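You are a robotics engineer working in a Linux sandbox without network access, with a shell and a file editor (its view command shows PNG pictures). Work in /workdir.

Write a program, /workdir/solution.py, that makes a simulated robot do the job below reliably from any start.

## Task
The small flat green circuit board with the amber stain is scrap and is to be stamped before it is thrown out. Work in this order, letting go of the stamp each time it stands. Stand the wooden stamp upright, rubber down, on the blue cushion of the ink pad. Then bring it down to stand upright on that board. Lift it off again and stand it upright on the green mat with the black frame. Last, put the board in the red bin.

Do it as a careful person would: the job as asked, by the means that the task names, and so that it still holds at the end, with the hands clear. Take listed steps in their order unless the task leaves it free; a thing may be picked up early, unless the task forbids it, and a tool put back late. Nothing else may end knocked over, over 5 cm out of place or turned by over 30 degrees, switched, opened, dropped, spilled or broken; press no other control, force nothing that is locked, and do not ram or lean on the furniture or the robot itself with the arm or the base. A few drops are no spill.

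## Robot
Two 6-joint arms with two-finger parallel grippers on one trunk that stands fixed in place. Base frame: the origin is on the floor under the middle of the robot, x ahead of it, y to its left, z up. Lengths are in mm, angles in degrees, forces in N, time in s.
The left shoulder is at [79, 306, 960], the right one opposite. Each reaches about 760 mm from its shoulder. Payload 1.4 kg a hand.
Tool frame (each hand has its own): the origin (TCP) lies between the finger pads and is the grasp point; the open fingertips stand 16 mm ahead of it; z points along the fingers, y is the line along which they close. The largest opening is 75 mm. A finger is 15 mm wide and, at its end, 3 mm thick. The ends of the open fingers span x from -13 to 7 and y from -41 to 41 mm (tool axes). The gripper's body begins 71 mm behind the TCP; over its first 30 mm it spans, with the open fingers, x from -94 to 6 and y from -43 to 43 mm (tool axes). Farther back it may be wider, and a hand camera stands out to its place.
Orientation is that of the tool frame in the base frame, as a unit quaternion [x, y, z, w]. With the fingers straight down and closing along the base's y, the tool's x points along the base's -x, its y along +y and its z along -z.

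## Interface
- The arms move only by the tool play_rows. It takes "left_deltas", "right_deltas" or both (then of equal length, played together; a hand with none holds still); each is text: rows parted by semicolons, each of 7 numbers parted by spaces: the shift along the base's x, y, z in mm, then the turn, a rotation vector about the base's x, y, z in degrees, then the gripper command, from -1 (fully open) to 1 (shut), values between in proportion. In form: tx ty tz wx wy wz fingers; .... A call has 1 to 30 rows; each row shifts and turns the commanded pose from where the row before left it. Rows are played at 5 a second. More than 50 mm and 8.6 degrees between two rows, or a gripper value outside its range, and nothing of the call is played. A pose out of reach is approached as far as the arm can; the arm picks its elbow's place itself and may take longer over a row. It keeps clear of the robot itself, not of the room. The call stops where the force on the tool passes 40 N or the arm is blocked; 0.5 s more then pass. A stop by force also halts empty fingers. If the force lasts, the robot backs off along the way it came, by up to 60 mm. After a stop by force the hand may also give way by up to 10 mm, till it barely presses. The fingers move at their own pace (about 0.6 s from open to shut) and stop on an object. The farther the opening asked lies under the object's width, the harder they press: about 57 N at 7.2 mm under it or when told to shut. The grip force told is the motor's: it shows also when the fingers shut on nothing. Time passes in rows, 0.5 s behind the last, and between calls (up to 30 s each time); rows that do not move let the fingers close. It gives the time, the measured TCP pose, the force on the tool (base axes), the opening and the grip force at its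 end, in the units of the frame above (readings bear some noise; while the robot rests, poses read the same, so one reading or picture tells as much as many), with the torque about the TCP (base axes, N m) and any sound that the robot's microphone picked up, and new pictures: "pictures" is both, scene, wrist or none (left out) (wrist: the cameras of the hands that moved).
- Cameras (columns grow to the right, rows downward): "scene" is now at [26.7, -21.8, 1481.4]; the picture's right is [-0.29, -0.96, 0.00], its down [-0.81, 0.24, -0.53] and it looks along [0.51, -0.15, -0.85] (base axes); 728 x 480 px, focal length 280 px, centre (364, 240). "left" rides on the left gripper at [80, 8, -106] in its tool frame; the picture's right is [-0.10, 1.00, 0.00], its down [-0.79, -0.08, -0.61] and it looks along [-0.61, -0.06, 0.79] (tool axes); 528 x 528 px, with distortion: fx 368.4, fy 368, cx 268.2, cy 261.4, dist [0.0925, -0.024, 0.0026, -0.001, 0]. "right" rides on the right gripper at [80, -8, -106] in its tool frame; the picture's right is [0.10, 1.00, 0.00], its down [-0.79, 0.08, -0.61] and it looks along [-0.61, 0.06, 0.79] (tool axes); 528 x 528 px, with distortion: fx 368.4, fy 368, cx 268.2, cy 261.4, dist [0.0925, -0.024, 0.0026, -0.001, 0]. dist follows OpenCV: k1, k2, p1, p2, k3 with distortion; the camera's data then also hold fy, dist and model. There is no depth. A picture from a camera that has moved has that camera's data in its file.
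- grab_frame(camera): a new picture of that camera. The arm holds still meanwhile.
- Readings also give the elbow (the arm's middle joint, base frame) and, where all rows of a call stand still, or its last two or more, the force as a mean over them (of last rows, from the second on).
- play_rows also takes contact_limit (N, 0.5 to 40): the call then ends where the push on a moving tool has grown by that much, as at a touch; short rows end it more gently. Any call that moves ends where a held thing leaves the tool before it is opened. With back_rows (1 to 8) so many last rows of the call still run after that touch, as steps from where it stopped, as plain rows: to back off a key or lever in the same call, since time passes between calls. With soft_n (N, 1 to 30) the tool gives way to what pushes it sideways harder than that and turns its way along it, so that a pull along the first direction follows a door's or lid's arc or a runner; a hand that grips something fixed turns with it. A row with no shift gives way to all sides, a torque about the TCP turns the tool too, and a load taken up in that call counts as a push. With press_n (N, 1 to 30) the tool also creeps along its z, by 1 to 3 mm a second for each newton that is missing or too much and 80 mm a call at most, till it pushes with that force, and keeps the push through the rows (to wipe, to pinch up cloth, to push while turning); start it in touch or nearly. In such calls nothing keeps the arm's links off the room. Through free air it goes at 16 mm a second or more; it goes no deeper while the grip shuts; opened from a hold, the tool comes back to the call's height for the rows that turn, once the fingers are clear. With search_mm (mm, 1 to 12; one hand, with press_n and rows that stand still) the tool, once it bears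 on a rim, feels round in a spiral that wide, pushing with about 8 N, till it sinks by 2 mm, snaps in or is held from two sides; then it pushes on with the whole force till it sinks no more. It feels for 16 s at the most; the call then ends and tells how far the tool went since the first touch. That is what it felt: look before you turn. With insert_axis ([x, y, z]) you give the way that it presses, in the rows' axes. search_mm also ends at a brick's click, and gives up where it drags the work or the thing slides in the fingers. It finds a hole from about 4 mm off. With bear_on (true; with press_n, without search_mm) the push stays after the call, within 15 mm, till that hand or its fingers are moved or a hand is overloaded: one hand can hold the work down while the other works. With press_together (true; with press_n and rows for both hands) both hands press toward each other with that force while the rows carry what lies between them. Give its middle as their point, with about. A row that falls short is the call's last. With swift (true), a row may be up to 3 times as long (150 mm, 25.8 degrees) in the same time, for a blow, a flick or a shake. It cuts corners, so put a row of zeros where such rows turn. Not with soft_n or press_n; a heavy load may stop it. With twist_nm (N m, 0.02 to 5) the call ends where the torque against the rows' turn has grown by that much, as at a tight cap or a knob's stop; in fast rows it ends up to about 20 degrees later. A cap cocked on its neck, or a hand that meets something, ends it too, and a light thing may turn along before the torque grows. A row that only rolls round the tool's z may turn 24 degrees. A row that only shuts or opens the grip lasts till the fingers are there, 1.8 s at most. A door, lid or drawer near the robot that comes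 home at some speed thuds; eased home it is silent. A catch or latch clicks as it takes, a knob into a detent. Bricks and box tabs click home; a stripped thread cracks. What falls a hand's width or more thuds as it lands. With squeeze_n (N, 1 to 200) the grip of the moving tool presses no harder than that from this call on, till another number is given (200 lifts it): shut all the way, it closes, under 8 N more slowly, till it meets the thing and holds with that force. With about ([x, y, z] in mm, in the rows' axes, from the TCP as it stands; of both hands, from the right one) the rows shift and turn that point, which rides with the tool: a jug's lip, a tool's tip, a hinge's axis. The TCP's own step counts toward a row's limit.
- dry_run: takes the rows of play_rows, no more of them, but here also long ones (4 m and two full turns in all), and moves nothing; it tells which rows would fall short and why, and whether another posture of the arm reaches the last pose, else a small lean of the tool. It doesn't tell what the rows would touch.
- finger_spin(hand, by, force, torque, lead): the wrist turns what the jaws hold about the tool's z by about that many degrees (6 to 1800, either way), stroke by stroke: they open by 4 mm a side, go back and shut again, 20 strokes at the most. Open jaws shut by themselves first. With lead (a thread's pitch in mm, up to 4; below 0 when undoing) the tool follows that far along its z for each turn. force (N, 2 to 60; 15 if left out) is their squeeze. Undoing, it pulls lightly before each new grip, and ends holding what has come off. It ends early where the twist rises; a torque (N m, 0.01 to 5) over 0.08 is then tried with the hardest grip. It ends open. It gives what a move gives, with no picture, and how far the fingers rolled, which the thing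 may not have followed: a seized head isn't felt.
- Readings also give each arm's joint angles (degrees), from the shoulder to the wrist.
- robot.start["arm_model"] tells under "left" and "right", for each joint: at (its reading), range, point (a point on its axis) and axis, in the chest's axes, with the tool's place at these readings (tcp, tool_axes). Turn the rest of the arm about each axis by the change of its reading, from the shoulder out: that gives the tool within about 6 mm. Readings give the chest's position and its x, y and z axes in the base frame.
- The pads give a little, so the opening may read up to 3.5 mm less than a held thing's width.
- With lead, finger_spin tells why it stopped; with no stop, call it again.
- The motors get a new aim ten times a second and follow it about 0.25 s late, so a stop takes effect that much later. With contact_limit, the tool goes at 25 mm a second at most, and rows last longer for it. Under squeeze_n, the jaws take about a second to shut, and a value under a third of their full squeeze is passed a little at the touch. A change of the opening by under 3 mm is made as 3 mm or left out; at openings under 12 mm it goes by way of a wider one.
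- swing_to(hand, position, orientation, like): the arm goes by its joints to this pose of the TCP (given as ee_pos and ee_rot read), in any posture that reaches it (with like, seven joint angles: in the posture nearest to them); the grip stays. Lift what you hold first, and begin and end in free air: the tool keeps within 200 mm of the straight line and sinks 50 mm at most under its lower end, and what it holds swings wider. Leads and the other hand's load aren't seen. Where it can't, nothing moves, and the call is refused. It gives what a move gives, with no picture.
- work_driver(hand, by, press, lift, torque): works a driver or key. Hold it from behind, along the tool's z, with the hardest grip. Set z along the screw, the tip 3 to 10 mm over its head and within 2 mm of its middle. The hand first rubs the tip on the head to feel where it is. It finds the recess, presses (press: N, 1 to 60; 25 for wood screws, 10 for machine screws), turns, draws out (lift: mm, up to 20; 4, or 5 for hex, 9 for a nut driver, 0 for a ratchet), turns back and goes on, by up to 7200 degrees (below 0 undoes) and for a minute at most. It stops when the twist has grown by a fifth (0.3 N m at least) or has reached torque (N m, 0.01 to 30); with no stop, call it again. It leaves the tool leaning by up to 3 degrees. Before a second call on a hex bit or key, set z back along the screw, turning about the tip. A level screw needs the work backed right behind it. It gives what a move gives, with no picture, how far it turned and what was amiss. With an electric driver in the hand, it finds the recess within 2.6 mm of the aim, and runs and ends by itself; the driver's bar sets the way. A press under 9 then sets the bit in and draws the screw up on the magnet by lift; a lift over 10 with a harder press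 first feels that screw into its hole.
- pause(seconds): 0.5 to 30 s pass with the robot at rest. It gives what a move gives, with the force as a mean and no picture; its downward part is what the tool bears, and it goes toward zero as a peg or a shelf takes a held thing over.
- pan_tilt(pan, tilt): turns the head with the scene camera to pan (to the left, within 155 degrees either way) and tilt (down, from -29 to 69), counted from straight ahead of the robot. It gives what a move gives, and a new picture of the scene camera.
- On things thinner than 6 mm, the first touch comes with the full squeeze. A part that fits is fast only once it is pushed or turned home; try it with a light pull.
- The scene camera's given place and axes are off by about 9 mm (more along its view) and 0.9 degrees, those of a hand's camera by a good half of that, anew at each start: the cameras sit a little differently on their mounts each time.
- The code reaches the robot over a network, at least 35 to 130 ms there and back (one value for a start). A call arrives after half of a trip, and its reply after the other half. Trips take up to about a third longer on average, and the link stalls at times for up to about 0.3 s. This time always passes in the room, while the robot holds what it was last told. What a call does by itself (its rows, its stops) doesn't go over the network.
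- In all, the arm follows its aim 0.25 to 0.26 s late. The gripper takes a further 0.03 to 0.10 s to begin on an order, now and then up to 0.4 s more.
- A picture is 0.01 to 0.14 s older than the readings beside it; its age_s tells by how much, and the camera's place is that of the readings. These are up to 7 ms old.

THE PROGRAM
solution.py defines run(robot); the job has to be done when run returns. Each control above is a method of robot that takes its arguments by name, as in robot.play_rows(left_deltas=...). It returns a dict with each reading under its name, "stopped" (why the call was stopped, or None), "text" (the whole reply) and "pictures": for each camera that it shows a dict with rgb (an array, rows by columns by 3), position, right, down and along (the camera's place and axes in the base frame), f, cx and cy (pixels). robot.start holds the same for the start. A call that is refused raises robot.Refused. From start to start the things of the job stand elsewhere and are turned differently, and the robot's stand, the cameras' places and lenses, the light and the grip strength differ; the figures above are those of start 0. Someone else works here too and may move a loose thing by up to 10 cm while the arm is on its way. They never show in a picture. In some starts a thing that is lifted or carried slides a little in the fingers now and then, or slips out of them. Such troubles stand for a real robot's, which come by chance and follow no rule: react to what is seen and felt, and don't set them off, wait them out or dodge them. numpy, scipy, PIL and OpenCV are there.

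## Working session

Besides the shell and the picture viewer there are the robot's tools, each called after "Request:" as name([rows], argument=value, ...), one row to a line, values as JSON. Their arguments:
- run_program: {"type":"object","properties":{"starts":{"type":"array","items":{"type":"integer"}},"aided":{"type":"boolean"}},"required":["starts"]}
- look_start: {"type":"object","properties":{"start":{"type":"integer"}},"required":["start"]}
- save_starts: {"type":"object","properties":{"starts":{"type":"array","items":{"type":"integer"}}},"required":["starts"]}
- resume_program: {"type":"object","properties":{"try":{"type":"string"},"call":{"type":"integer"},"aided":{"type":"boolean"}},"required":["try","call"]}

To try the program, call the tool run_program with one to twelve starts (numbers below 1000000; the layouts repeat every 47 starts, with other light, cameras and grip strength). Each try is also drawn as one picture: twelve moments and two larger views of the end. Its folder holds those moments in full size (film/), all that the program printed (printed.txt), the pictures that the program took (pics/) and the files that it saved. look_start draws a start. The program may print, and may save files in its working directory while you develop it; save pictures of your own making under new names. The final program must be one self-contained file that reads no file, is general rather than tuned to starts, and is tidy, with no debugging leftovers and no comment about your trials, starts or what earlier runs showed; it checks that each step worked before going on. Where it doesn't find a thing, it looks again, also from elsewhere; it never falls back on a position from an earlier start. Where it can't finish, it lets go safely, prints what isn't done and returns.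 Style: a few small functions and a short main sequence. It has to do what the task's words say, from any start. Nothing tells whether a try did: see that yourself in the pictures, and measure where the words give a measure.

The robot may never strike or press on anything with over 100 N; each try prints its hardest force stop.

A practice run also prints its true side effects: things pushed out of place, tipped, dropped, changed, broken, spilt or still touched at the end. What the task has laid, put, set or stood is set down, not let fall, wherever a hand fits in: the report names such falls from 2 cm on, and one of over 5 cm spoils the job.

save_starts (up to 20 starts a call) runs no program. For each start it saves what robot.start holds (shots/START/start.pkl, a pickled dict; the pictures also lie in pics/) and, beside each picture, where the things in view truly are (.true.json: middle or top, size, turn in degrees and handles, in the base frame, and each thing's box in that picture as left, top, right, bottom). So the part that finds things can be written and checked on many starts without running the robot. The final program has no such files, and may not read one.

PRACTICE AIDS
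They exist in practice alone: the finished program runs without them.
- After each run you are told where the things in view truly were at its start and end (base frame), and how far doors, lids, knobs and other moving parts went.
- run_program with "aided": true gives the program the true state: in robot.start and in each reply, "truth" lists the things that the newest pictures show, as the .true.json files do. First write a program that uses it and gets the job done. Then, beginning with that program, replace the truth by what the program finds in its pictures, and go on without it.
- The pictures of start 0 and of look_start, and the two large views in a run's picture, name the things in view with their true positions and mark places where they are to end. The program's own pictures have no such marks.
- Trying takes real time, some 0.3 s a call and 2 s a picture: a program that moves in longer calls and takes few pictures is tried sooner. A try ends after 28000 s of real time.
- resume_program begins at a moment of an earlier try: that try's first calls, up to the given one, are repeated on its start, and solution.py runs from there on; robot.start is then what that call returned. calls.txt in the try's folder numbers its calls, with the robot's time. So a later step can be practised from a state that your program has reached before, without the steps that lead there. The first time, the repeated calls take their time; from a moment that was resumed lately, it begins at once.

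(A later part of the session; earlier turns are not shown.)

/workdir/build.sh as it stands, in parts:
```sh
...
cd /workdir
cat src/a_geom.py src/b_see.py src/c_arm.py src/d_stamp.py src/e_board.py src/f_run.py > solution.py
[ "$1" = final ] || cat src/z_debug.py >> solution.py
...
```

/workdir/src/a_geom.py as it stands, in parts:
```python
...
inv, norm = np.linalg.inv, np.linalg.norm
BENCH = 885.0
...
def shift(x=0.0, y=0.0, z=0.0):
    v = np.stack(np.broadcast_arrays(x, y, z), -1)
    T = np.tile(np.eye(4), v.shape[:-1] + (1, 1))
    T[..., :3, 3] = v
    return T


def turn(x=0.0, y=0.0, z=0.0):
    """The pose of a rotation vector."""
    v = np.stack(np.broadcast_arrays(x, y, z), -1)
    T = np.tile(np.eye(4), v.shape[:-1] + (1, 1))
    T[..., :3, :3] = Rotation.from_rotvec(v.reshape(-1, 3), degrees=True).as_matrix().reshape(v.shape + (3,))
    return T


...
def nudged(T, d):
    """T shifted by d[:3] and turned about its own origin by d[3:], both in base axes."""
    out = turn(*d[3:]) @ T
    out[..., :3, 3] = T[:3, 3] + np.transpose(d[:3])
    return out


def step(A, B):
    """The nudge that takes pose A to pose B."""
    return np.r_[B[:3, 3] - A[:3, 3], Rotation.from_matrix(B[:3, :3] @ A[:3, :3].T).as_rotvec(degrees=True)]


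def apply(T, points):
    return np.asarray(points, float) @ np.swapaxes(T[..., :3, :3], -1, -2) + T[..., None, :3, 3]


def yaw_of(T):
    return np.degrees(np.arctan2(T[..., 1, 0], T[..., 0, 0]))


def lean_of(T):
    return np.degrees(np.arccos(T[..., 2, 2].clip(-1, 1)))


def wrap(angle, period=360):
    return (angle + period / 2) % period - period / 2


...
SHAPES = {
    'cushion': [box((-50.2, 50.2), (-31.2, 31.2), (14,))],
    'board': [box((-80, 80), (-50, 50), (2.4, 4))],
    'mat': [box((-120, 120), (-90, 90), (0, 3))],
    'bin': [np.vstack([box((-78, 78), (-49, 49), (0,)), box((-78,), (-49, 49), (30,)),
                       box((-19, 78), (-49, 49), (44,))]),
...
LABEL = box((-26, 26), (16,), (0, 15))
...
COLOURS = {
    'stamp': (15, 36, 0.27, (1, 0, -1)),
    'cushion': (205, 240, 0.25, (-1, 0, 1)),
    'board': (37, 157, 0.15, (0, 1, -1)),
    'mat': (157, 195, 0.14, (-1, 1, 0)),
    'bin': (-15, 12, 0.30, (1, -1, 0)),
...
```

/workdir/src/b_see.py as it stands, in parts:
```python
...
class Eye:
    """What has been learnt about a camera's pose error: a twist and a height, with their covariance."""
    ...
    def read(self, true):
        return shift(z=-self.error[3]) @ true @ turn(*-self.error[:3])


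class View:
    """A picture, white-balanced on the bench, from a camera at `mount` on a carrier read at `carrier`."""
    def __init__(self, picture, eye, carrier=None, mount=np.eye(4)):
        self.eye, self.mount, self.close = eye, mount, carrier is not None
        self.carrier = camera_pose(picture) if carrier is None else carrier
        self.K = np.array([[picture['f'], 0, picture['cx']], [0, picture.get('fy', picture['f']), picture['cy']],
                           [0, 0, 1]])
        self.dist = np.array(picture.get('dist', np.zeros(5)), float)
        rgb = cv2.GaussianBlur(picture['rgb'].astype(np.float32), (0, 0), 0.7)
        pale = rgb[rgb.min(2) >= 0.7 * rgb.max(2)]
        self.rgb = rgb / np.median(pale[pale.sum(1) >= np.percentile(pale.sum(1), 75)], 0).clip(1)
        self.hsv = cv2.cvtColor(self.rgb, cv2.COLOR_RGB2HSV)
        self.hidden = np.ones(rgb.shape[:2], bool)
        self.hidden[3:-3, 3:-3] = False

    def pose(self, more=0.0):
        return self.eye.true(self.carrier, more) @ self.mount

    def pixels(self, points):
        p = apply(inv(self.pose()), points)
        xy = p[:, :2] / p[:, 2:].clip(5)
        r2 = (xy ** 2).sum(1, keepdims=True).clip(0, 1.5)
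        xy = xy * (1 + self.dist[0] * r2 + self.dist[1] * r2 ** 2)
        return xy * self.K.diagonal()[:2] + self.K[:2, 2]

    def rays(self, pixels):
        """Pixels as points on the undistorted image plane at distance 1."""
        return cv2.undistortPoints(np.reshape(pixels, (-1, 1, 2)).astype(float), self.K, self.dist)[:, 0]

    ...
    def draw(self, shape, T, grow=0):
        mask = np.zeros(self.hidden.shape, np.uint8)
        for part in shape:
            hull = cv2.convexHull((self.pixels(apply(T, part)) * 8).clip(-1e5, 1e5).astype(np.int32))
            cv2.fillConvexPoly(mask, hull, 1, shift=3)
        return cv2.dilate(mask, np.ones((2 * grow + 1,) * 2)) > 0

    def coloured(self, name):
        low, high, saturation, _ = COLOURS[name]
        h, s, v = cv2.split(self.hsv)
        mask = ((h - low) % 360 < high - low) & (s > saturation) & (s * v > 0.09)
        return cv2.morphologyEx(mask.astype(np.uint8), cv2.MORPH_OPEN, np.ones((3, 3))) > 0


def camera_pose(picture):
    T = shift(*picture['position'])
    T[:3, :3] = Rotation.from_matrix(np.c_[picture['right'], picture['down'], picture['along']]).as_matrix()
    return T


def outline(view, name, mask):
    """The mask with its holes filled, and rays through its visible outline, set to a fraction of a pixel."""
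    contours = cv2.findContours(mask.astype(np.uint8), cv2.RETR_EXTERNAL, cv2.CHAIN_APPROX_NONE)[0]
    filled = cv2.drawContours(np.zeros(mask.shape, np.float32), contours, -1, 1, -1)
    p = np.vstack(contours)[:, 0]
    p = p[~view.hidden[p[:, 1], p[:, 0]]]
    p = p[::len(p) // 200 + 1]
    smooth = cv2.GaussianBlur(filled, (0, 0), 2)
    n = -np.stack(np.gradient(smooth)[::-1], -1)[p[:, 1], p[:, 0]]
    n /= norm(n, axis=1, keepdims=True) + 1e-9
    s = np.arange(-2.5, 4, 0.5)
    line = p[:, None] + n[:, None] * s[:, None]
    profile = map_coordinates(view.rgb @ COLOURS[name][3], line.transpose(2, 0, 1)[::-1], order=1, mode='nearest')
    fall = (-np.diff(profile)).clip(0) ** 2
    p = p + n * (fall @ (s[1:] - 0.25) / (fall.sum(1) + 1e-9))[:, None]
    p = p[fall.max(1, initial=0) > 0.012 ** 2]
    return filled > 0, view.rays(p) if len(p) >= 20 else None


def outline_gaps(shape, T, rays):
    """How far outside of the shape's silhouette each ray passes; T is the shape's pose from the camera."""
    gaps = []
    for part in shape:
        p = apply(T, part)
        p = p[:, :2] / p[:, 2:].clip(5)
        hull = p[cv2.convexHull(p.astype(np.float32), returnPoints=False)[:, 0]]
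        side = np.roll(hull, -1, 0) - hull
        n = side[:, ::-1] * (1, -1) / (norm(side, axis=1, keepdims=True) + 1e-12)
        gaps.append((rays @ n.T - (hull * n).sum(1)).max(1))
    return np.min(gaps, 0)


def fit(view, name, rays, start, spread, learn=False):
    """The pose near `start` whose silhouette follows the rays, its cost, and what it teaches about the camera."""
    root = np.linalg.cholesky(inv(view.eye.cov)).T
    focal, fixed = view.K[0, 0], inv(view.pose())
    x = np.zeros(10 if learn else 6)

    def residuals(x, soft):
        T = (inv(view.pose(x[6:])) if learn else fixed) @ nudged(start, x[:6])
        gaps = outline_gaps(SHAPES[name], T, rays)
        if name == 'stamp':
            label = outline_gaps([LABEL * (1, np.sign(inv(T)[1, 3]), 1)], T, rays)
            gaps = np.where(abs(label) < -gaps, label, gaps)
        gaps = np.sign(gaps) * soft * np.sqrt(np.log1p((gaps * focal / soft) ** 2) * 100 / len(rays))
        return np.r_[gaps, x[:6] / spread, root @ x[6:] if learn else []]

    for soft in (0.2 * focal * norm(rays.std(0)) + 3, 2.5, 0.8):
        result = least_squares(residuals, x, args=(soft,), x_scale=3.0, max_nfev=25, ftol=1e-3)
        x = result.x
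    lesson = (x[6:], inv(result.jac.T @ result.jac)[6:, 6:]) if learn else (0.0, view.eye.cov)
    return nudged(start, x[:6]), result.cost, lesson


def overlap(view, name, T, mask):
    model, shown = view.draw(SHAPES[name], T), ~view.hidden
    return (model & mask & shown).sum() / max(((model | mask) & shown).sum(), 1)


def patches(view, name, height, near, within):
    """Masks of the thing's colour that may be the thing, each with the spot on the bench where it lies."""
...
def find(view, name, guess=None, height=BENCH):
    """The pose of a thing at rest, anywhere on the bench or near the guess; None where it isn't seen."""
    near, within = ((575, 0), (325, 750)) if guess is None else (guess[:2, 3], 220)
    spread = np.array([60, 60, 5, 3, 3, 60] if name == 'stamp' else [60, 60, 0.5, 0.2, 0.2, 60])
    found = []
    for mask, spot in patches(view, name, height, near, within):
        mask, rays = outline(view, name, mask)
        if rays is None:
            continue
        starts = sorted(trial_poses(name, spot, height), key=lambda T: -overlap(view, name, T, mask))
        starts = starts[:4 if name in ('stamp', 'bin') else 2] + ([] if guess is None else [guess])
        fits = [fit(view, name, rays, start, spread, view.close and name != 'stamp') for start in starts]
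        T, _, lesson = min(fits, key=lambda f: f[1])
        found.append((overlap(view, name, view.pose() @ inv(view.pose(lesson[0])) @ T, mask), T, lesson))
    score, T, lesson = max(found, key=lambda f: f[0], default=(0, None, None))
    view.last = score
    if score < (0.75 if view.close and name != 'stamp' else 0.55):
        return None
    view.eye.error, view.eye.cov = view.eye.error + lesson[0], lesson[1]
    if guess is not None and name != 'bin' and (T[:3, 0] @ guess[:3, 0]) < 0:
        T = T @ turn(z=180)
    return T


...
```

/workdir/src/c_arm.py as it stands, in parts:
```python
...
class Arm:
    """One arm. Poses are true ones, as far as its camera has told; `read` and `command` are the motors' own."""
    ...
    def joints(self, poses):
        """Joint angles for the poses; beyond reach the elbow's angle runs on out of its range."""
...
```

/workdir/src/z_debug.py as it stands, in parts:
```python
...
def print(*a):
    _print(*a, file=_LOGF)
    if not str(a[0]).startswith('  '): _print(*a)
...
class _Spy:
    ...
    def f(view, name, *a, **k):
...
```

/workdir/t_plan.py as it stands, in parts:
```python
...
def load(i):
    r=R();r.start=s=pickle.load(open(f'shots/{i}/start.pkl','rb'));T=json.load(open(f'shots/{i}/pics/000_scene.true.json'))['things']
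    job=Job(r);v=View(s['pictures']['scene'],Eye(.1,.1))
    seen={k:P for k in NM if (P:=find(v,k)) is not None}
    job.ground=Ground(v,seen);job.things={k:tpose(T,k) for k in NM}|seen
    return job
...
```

View /workdir/v/a.png

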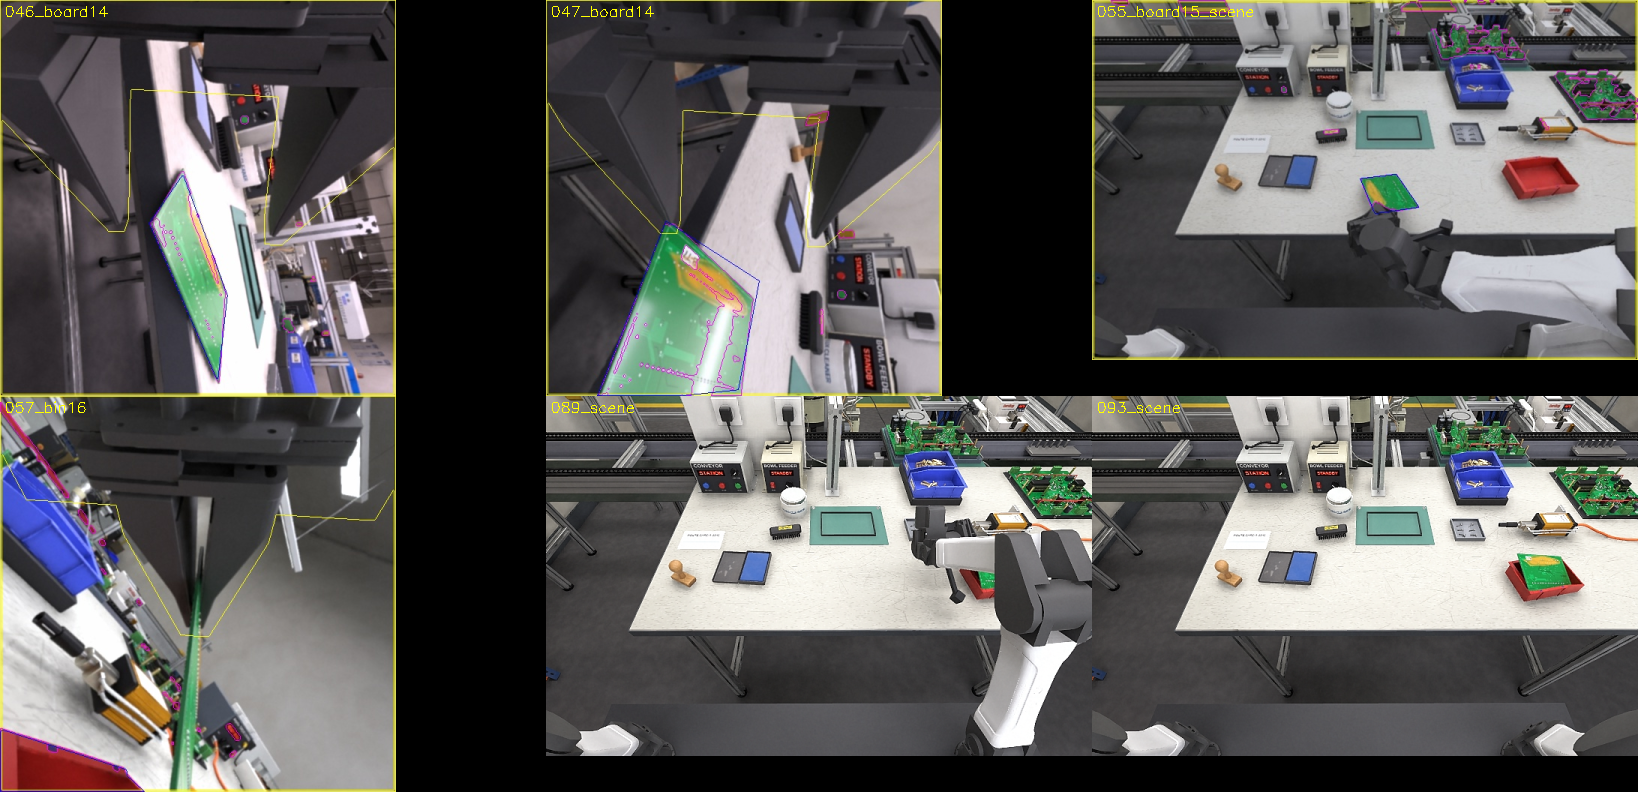

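View /workdir/runs/013_start10/film.png

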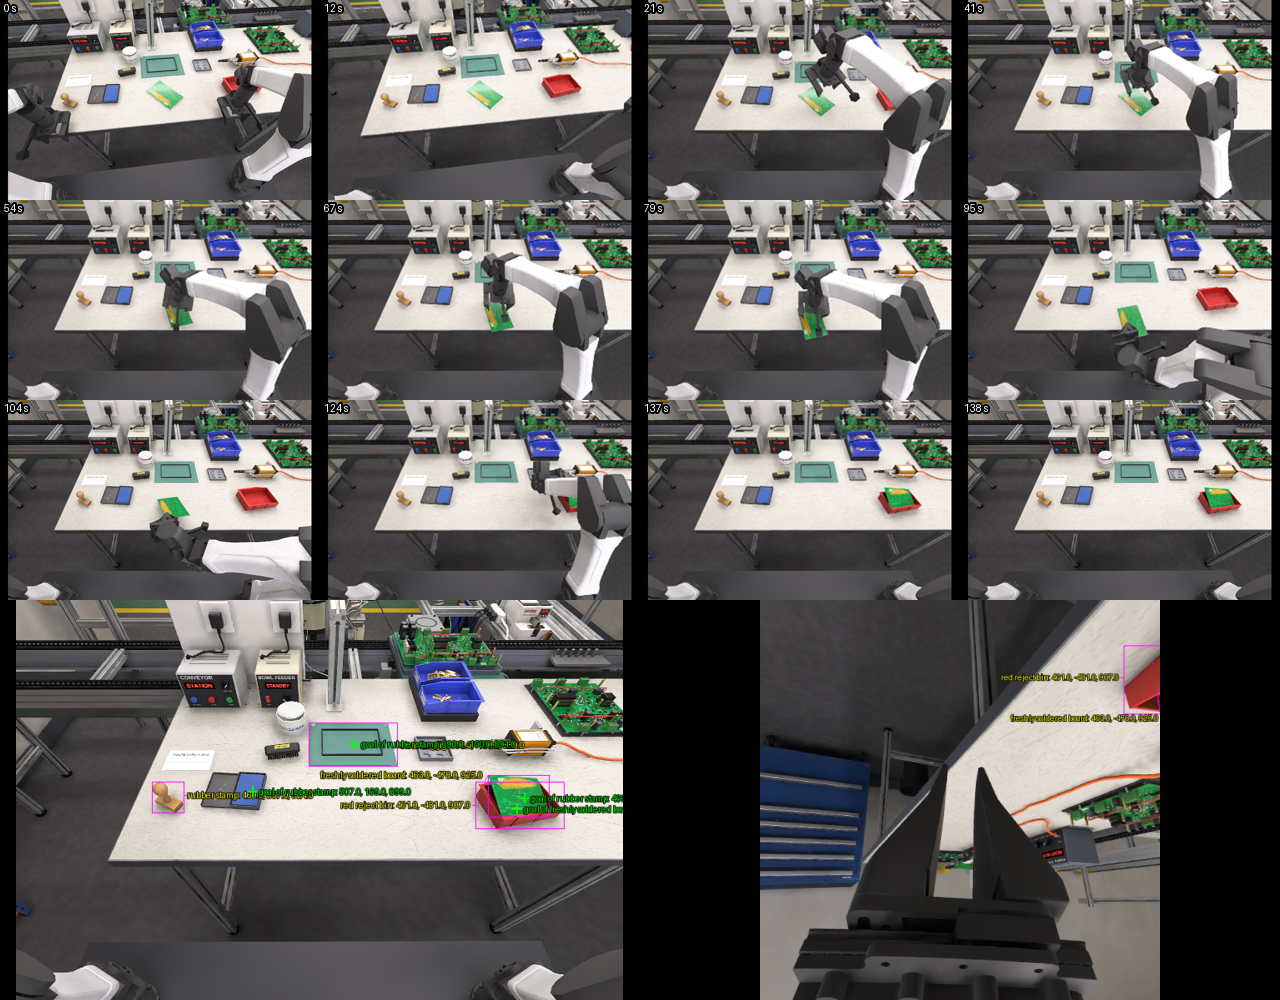

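```bash
cd /workdir; cat > lib.py <<'EOF'
import sys,pickle,json,time,glob
exec(''.join(open(f'/workdir/src/{f}.py').read() for f in ('a_geom','b_see','c_arm','d_stamp','e_board')))
np.set_printoptions(precision=1,suppress=True,linewidth=200)
def logs(d): return pickle.load(open(f'/workdir/runs/{d}/views.pkl','rb'))
def mkview(e):
    eye=Eye(1,1);eye.error,eye.cov=e['eye'][0].copy(),e['eye'][1].copy()
    v=View(e['pic'],eye,e['carrier'] if e['close'] else None,e['mount']);v.hidden=e['hidden'].copy();return v
def tpose(t,k):
    return shift(*t.get('top',t.get('centre'))[:2],t['foot_top_z'][0] if k=='stamp' else BENCH)@turn(z=t['yaw'])@shift(x=-3.5*(k=='bin'))
def overlay(v,name,T=None,rays=None):
    im=(v.rgb.clip(0,1.27)*200).astype(np.uint8)[...,::-1].copy()
    for m,c in ((v.hidden,(0,255,255)),(v.coloured(name),(255,0,255)),(None if T is None else v.draw(SHAPES[name],T),(255,0,0))):
        if m is not None: cv2.drawContours(im,cv2.findContours(m.astype(np.uint8),cv2.RETR_LIST,1)[0],-1,c,1)
    if rays is not None:
        for u in v.pixels(apply(v.pose(),np.c_[rays,np.ones(len(rays))]*100)): cv2.circle(im,tuple(u.round().astype(int)),1,(0,0,255),-1)
    return im
EOF
python - <<'EOF'
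exec(open('/workdir/lib.py').read())
rows=[]
for d,n in (('013_start0',46),('013_start10',47),('013_start10',36)):
    e=[e for e in logs(d) if e['n']==n][0];v=mkview(e);h,s,val=cv2.split(v.hsv)
    a=e['pic']['rgb'][...,::-1];hs=cv2.applyColorMap((h/180*255).clip(0,255).astype(np.uint8),cv2.COLORMAP_TURBO)*(s[...,None]*4).clip(0,1)
    rows.append(np.vstack([x[:330][::-1,::-1] for x in (a,overlay(v,'board',e['T']),hs.astype(np.uint8))]))
    m=(h>15)&(h<60)&(s>.4)&v.draw(SHAPES['board'],e['T']);print(np.percentile(h[m],[2,10,50,90]),np.percentile(s[m],[10,50,90])*100)
cv2.imwrite('/workdir/v/a.png',np.hstack(rows))
EOF
```

```text
[31.  31.7 35.6 45.5] [42.6 49.8 58.1]
[34.8 36.8 40.  53.6] [48.5 63.7 73.2]
[35.8 38.5 42.2 53.4] [48.9 66.9 77. ]
```

View /workdir/v/a.png

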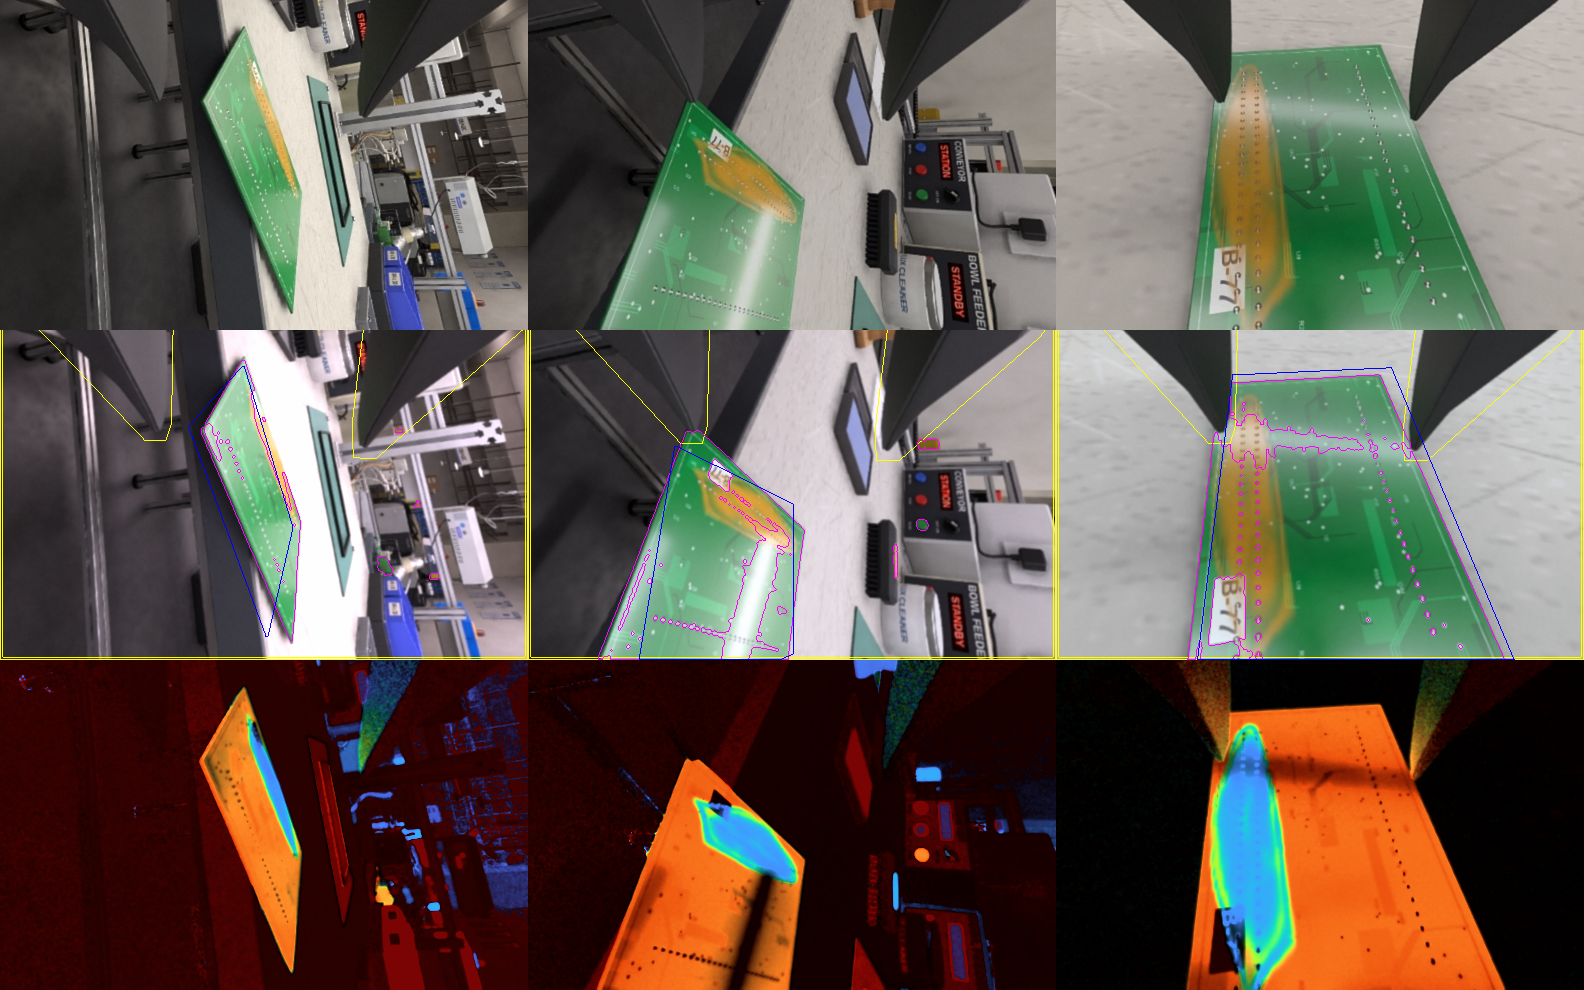

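```bash
cd /workdir; python - <<'EOF'
s=open('src/b_see.py').read()
s=s.replace("""        self.rgb = rgb / np.median(pale[pale.sum(1) >= np.percentile(pale.sum(1), 75)], 0).clip(1)""","""        self.rgb = rgb / np.median(pale[pale.sum(1) >= 0.75 * np.percentile(pale.sum(1), 97)], 0).clip(1)""")
i=s.index('def outline(');j=s.index('def outline_gaps')
s=s[:i]+'''def outline(view, name, mask):
    """The mask filled in, and rays through its visible outline, set to a fraction of a pixel."""
    contours = cv2.findContours(mask.astype(np.uint8), cv2.RETR_EXTERNAL, cv2.CHAIN_APPROX_NONE)[0]
    if name != 'stamp':
        contours = [cv2.convexHull(np.vstack(contours))]
    filled = cv2.drawContours(np.zeros(mask.shape, np.uint8), contours, -1, 1, -1)
    p = np.vstack(cv2.findContours(filled, cv2.RETR_EXTERNAL, cv2.CHAIN_APPROX_NONE)[0])[:, 0]
    p = p[(cv2.dilate(mask.astype(np.uint8), np.ones((3, 3))) > view.hidden)[p[:, 1], p[:, 0]]]
    p = p[::len(p) // 200 + 1]
    smooth = cv2.GaussianBlur(filled.astype(np.float32), (0, 0), 2)
    n = -np.stack(np.gradient(smooth)[::-1], -1)[p[:, 1], p[:, 0]]
    n /= norm(n, axis=1, keepdims=True) + 1e-9
    s = np.arange(-3, 3.6, 0.5)
    line = p[:, None] + n[:, None] * s[:, None]
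    profile = map_coordinates(view.rgb @ COLOURS[name][3], line.transpose(2, 0, 1)[::-1], order=1, mode='nearest')
    fall = (-np.diff(profile)).clip(0) ** 2
    p = p + n * (fall @ (s[1:] - 0.25) / (fall.sum(1) + 1e-9))[:, None]
    p = p[fall.max(1, initial=0) > 0.009 ** 2]
    return filled > 0, view.rays(p) if len(p) >= 20 else None


'''+s[j:]
i=s.index('def fit(');j=s.index('def overlap')
s=s[:i]+'''def fit(view, name, rays, start, spread, learn=False):
    """The pose near `start` whose silhouette follows the rays, its cost, and what it teaches about the camera."""
    root = np.linalg.cholesky(inv(view.eye.cov)).T
    focal, fixed = view.K[0, 0], inv(view.pose())
    x = np.zeros(10 if learn else 6)

    def residuals(x, soft, weight):
        T = (inv(view.pose(x[6:])) if learn else fixed) @ nudged(start, x[:6])
        gaps = outline_gaps(SHAPES[name], T, rays)
        if name == 'stamp':
            label = outline_gaps([LABEL * (1, np.sign(inv(T)[1, 3]), 1)], T, rays)
            gaps = np.where(abs(label) < -gaps, label, gaps)
        gaps = np.sign(gaps) * soft * np.sqrt(np.log1p((gaps * focal / soft) ** 2) * weight / len(rays))
        return np.r_[gaps, x[:6] / spread, root @ x[6:] if learn else []]

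    for stage in ((0.2 * focal * norm(rays.std(0)) + 3, 2), (3, 10), (1, 40)):
        result = least_squares(residuals, x, args=stage, x_scale=3.0, max_nfev=30, ftol=1e-4)
        x = result.x
    lesson = (x[6:], inv(result.jac.T @ result.jac)[6:, 6:]) if learn else (0.0, view.eye.cov)
    view.cost = result.cost
    return nudged(start, x[:6]), result.cost, lesson


'''+s[j:]
s=s.replace("T, _, lesson = min(fits, key=lambda f: f[1])","T, view.cost, lesson = min(fits, key=lambda f: f[1])")
open('src/b_see.py','w').write(s)
EOF
cat > t_hand.py <<'EOF'
exec(open('/workdir/lib.py').read())
for d in sys.argv[1:]:
    eye=None;print(d)
    for e in logs(d):
        if not e['close']: continue
        v=mkview(e);k=e['name']
        if eye is None: eye=v.eye
        else: eye.cov=eye.cov+np.diag([0.4, 0.4, 0.4, 1.5])**2
        if k!='stamp': v.eye=eye
        v.last=v.cost=0;T=(find if e['kind']=='find' else track)(v,k,*e['args']);t=e['truth'][k]
        if T is None: print(e['n'],k,'none %.2f %.0f'%(v.last,v.cost));continue
        c=apply(T,[[3.5*(k=='bin'),0,39*(k=='stamp')]])[0]
        print(e['n'],k,'ov %.2f cost %.0f'%(v.last,v.cost),'err',c[:2]-t.get('top',t.get('centre'))[:2],round(wrap(yaw_of(T)-t['yaw'],180)),v.eye.error if k!='stamp' else (round(T[2,3]-t['foot_top_z'][0]),round(lean_of(T)),t['tilt']))
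EOF
python t_hand.py 013_start0 013_start10 012_start0
```

```text
013_start0
11 board ov 0.98 cost 3 err [5.5 0.9] 5 [-3.3 -3.4  1.2  6.5]
11 board ov 0.99 cost 9 err [ 9.3 -5.7] 5 [-4.7 -2.6  2.3  4. ]
11 board ov 0.98 cost 24 err [-2.5  4.7] 4 [-3.2 -3.6  1.7  3.2]
13 bin ov 0.99 cost 8 err [ 2.5 10.2] 5 [-3.9 -3.9  1.7  6.5]
15 board ov 0.99 cost 2 err [5.8 0.7] 5 [-3.5 -4.   1.9  5.1]
19 board ov 0.99 cost 4 err [ 7.  -3.1] 3 [-1.9 -3.9  3.7  3.3]
30 board ov 0.99 cost 1 err [ 8.6 -5. ] 2 [-2.1 -3.9  4.1  4. ]
34 board ov 0.99 cost 3 err [ 6.2 -8.2] 4 [-3.1 -3.3  2.7  2.5]
44 board ov 0.98 cost 3 err [ 3.9 -1.6] 4 [-2.7 -3.9  2.5  3.4]
46 board ov 0.93 cost 31 err [48.6 23.1] 5 [-3.7 -4.   6.3 -0.9]
013_start10
11 board ov 0.99 cost 1 err [2.4 6. ] -2 [ 1.8  2.  -0.7 -1.2]
11 board ov 0.99 cost 3 err [2.1 3.8] -1 [ 2.4  1.1 -1.6 -0.9]
11 board ov 0.99 cost 8 err [5.2 3.4] -1 [ 1.5  2.5 -1.2 -0.7]
13 bin ov 0.99 cost 5 err [ 3.5 -3.5] -1 [ 0.4  2.4 -1.7 -0.4]
15 board ov 0.99 cost 1 err [0.9 7.9] 0 [ 0.6  2.1 -1.8 -0.9]
19 board ov 0.99 cost 5 err [1.8 7.8] 0 [ 0.9  2.  -1.9 -1.5]
30 board ov 0.99 cost 1 err [1.8 6.1] -1 [ 1.4  1.5 -1.6 -1.7]
36 board ov 1.00 cost 3 err [2.  4.5] -2 [ 2.   1.1 -1.  -0.8]
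45 board ov 0.99 cost 2 err [1.  6.7] -2 [ 2.1  1.6 -0.7 -2.4]
47 board ov 0.99 cost 4 err [-5.5  3.5] 0 [ 1.2  2.  -5.1 -1.2]
57 bin ov 0.96 cost 1 err [-6.3 -2.6] -2 [ 1.1  2.  -5.  -1.1]
012_start0
11 cushion ov 0.97 cost 1 err [ 0.8 -4.1] -2 [ 0.6  0.7 -0.2  3.5]
11 cushion ov 0.95 cost 1 err [ 1.5 -2.3] -2 [ 0.5  0.7 -0.2  2.7]
11 cushion ov 0.97 cost 1 err [ 3.3 -2.7] -2 [0.4 0.9 0.3 3.5]
13 stamp ov 0.87 cost 9 err [ 2.6 -0.9] -3 (-8, 1, 0)
15 stamp ov 0.85 cost 12 err [3.2 0. ] -4 (-7, 1, 0)
18 stamp ov 0.83 cost 18 err [3.5 2.3] -3 (-7, 1, 0)
21 stamp ov 0.80 cost 16 err [4.6 2.8] -3 (-4, 5, 1)
23 stamp ov 0.78 cost 15 err [ 4. -4.] -4 (-2, 1, 4)
23 cushion ov 0.99 cost 2 err [ 0.9 -3.1] -1 [ 0.5  1.2 -0.8  1.5]
26 stamp ov 0.78 cost 13 err [ 3.9 -4.1] -2 (-4, 0, 5)
38 stamp ov 0.65 cost 37 err [ 4.9 -8.2] -3 (-13, 2, 0)
```

```bash
cd /workdir; python - <<'EOF'
exec(open('/workdir/lib.py').read())
e=[e for e in logs('013_start0') if e['n']==46][0];ims=[]
for sc in (1,6):
    v=mkview(e);v.eye.cov=v.eye.cov+np.diag([sc*.4]*3+[sc])**2;g=e['args'][0]
    m=next(patches(v,'board',BENCH,g[:2,3],220))[0];mask,rays=outline(v,'board',m)
    if sc==1: ims.append(overlay(v,'board',g,rays))
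    T=find(v,'board',g);print(T[:3,3],yaw_of(T),v.cost,v.eye.error,g[:3,3],v.pose()[:3,3],v.carrier[:3,3])
    ims.append(overlay(v,'board',T,rays))
cv2.imwrite('/workdir/v/a.png',np.hstack([x[:360][::-1,::-1] for x in ims]))
EOF
```

```text
[ 398.3 -137.5  885.4] 128.28662240874988 28.965622904107327 [-3.7 -4.2  6.8 -2.4] [ 357.2 -162.7  884.9] [ 133.9 -147.7  987. ] [ 250.6 -114.5  947.7]
[ 382.5 -138.8  885. ] 130.5445716348571 7.0019311561386255 [ -1.9  -4.8   8.1 -15. ] [ 357.2 -162.7  884.9] [ 132.5 -148.3  969.7] [ 250.6 -114.5  947.7]
```

View /workdir/v/a.png

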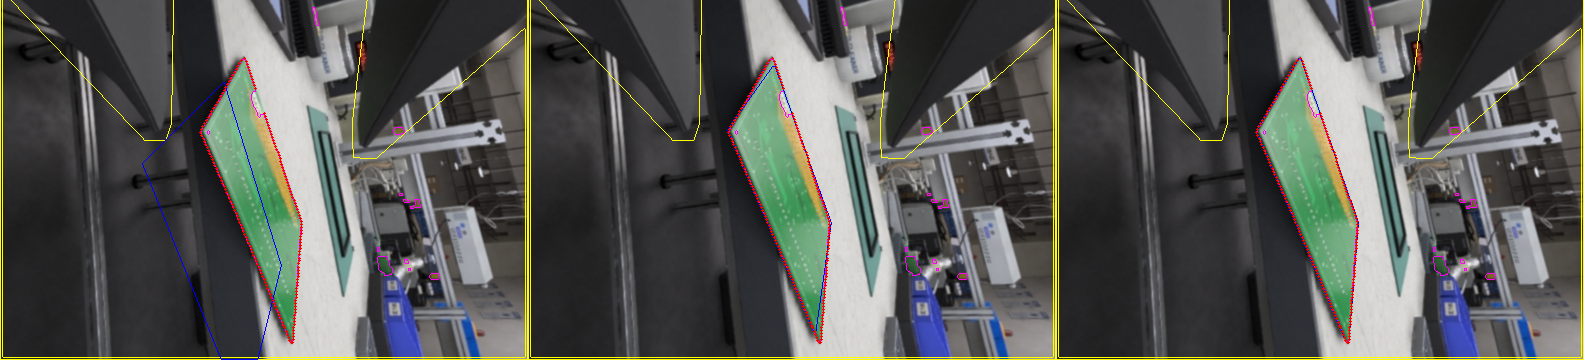

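```bash
cd /workdir; python - <<'EOF'
exec(open('/workdir/lib.py').read())
class R: pass
r=R();r.start=pickle.load(open('shots/0/start.pkl','rb'));a=Arm(r,'right')
for d in ('013_start0','013_start10'):
  for e in logs(d):
    if e['close'] and e['n']>40:
        print(d,e['n'],step(e['carrier']@a.mount,camera_pose(e['pic'])),a.joints(e['carrier']),e['pic'].get('age_s'))
EOF
tail -4 runs/013_start0/calls.txt
```

```text
013_start0 44 [ 0.3 -0.  -0.3 -0.  -0.2 -0.1] [25.   0.1 95.8 72.7  2.4 -8.7] 0.119
013_start0 46 [-0.   0.5  0.2  0.2 -0.1 -0. ] [ 76.7  27.4 109.9  80.   66.6  34.6] 0.099
013_start10 45 [-0.1 -0.9 -0.1 -0.1  0.  -0. ] [37.5  9.  87.2 67.4 -3.7 -1.9] 0.093
013_start10 47 [-0.4 -0.5  0.2 -0.   0.   0.1] [ 82.8  -0.1 138.8   4.   59.5 -40.5] 0.074
013_start10 57 [-1.  -0.   0.2 -0.2  0.  -0.1] [ 7.1 27.8 85.4 25.2 69.7 -2.5] 0.073
43 78.4 s play_rows
44 78.5 s grab_frame
45 84.8 s play_rows
46 84.9 s grab_frame
```

```bash
cd /workdir; cat > t_true.py <<'EOF'
exec(open('/workdir/lib.py').read())
class R: pass
r=R();r.start=pickle.load(open('shots/0/start.pkl','rb'));a=Arm(r,'right')
for d in sys.argv[1:]:
  for e in logs(d):
    k=e['name']
    if e['close'] and k in('board','bin') and e['kind']=='find':
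        v=mkview(e);v.eye=Eye(8,20);T=find(v,k,e['args'][0])
        if T is None: continue
        P=tpose(e['truth'][k],k)
        if k=='board' and P[:3,0]@T[:3,0]<0: P=P@turn(z=180)
        true=P@inv(T)@v.eye.true(e['carrier']);s=step(e['carrier'],true)
        print(d[-3:],e['n'],k,'q',a.joints(e['carrier']).round().astype(int),'dTCP',s[:3],'rot',s[3:],'tool',e['carrier'][:3,:3].T@s[3:],'dq',a.joints(true)-a.joints(e['carrier']),round(v.cost))
EOF
python t_true.py 013_start0 013_start10
```

```text
rt0 11 board q [18 13 82 65  0 -1] dTCP [-7.6  3.9  6.6] rot [ 4.5 -2.3 -5.4] tool [-1.4 -3.7  6.2] dq [-0.4 -4.8  5.  -3.9 -1.4  5.9] 1
rt0 11 board q [24 16 77 70 11 33] dTCP [-6.4  7.9  5.6] rot [ 5.5 -2.8 -5.4] tool [-3.7 -1.9  7.1] dq [ 0.  -4.9  5.6 -4.4 -1.9  6.5] 1
rt0 11 board q [ 12  17  76  71 -12 -36] dTCP [-7.7  1.3  6.3] rot [ 3.4 -2.1 -5.1] tool [ 1.2 -4.   5. ] dq [-0.7 -5.   5.5 -4.5 -1.4  5.2] 1
rt0 13 bin q [-22  13  82  68   2  -6] dTCP [-1.8 -6.5  7.3] rot [ 3.1 -5.3 -5.5] tool [-2.6 -3.8  6.8] dq [-3.4 -3.   2.4 -3.  -4.   3.6] 3
rt0 15 board q [21 16 79 69  4 -3] dTCP [-7.8  4.9  4.8] rot [ 4.7 -2.7 -5.5] tool [-1.6 -3.8  6.5] dq [-0.4 -5.   5.6 -4.4 -1.7  6. ] 1
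rt0 19 board q [ 21  34  71  64   1 -13] dTCP [-7.2  3.9  3.2] rot [ 3.8 -2.5 -5.8] tool [-0.7 -3.7  6.3] dq [-0.3 -4.9  7.  -5.6 -1.4  6. ] 1
rt0 30 board q [24  3 95 67  3 -2] dTCP [-8.4  6.4  4.7] rot [ 4.7 -2.  -5.3] tool [-1.9 -3.6  6.2] dq [-0.1 -4.4  3.7 -3.  -1.8  6. ] 1
rt0 34 board q [21 26 82 66  4 15] dTCP [-5.7  7.6  2.5] rot [ 3.8 -2.7 -5.7] tool [-2.9 -2.9  6.1] dq [-0.1 -4.5  5.7 -4.8 -1.9  5.8] 1
rt0 44 board q [25  0 96 73  2 -9] dTCP [-7.9  6.1  3.2] rot [ 4.3 -2.5 -5.7] tool [-1.  -4.   6.3] dq [ 0.  -4.4  3.6 -3.1 -1.4  6.2] 1
rt0 46 board q [ 77  27 110  80  67  35] dTCP [-26.   -5.9 -16.2] rot [ 8.9 -3.1 -4.9] tool [-1.6  1.6 10.4] dq [ 3.4  0.7  1.5  3.4 -4.4 16.6] 2
t10 11 board q [27 23 68 68 -1 -3] dTCP [-1.5 -7.1 -1.2] rot [-2.8  0.7  1.7] tool [ 1.3  2.  -2.3] dq [ 0.1  0.9 -1.3  2.3  1.5 -2.3] 0
t10 11 board q [34 21 73 65 14 31] dTCP [-3.1 -4.6 -2.5] rot [-3.3  0.4  1.7] tool [ 2.3  0.4 -2.9] dq [ 0.7  0.6 -0.4  1.5  2.  -1.9] 1
t10 11 board q [ 19  22  72  67 -16 -38] dTCP [-1.5 -4.6 -1. ] rot [-2.9  0.5  2. ] tool [ 0.1  2.8 -2.3] dq [ 0.5  1.2 -1.9  2.8  2.  -2.4] 0
t10 13 bin q [-24  17  77  64  -3  -2] dTCP [-4.8  2.  -0.2] rot [0.3 2.3 2.3] tool [-0.4  2.3 -2.3] dq [ 0.2  1.2 -2.   3.1 -0.2 -2.3] 3
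t10 15 board q [26 21 71 66 -2 -1] dTCP [-1.9 -6.8 -1.4] rot [-2.6  0.7  1.6] tool [ 1.2  1.9 -2.2] dq [ 0.   0.8 -1.1  2.2  1.3 -2.2] 0
t10 19 board q [27 34 71 53  2 10] dTCP [-1.5 -5.5 -2.6] rot [-3.4  0.4  1.8] tool [ 2.2  1.5 -2.8] dq [ 0.5  1.  -1.4  2.1  2.2 -2.3] 4
t10 30 board q [33 11 83 70  0  6] dTCP [-1.7 -7.1 -2.1] rot [-2.2  0.3  2.2] tool [ 1.2  1.3 -2.6] dq [-0.   0.1  0.2  1.1  1.1 -2.6] 1
t10 36 board q [31 27 79 63  5 33] dTCP [-3.5 -4.2 -0.6] rot [-2.6  0.4  2.4] tool [ 2.   0.4 -2.8] dq [ 0.6  0.5 -0.6  1.6  1.6 -2.1] 1
t10 45 board q [38  9 87 67 -4 -2] dTCP [ 0.2 -7.6 -2.3] rot [-2.8 -0.1  1.9] tool [ 1.6  1.9 -2.3] dq [ 0.1  0.6 -0.4  1.6  1.8 -2.3] 1
t10 47 board q [ 83   0 139   4  60 -40] dTCP [  0.4 -13.1   8.3] rot [-4.6 -0.4  1.4] tool [-0.6  0.6 -4.7] dq [-0.3 -3.4  1.2  3.4 -0.2 -3.7] 1
t10 57 bin q [ 7 28 85 25 70 -3] dTCP [-19.1   1.3   6.6] rot [ 2.1 -2.5  3.8] tool [-3.7 -2.7  2. ] dq [ 0.1 -8.6 11.1 -8.8 -3.8 -3.8] 1
```

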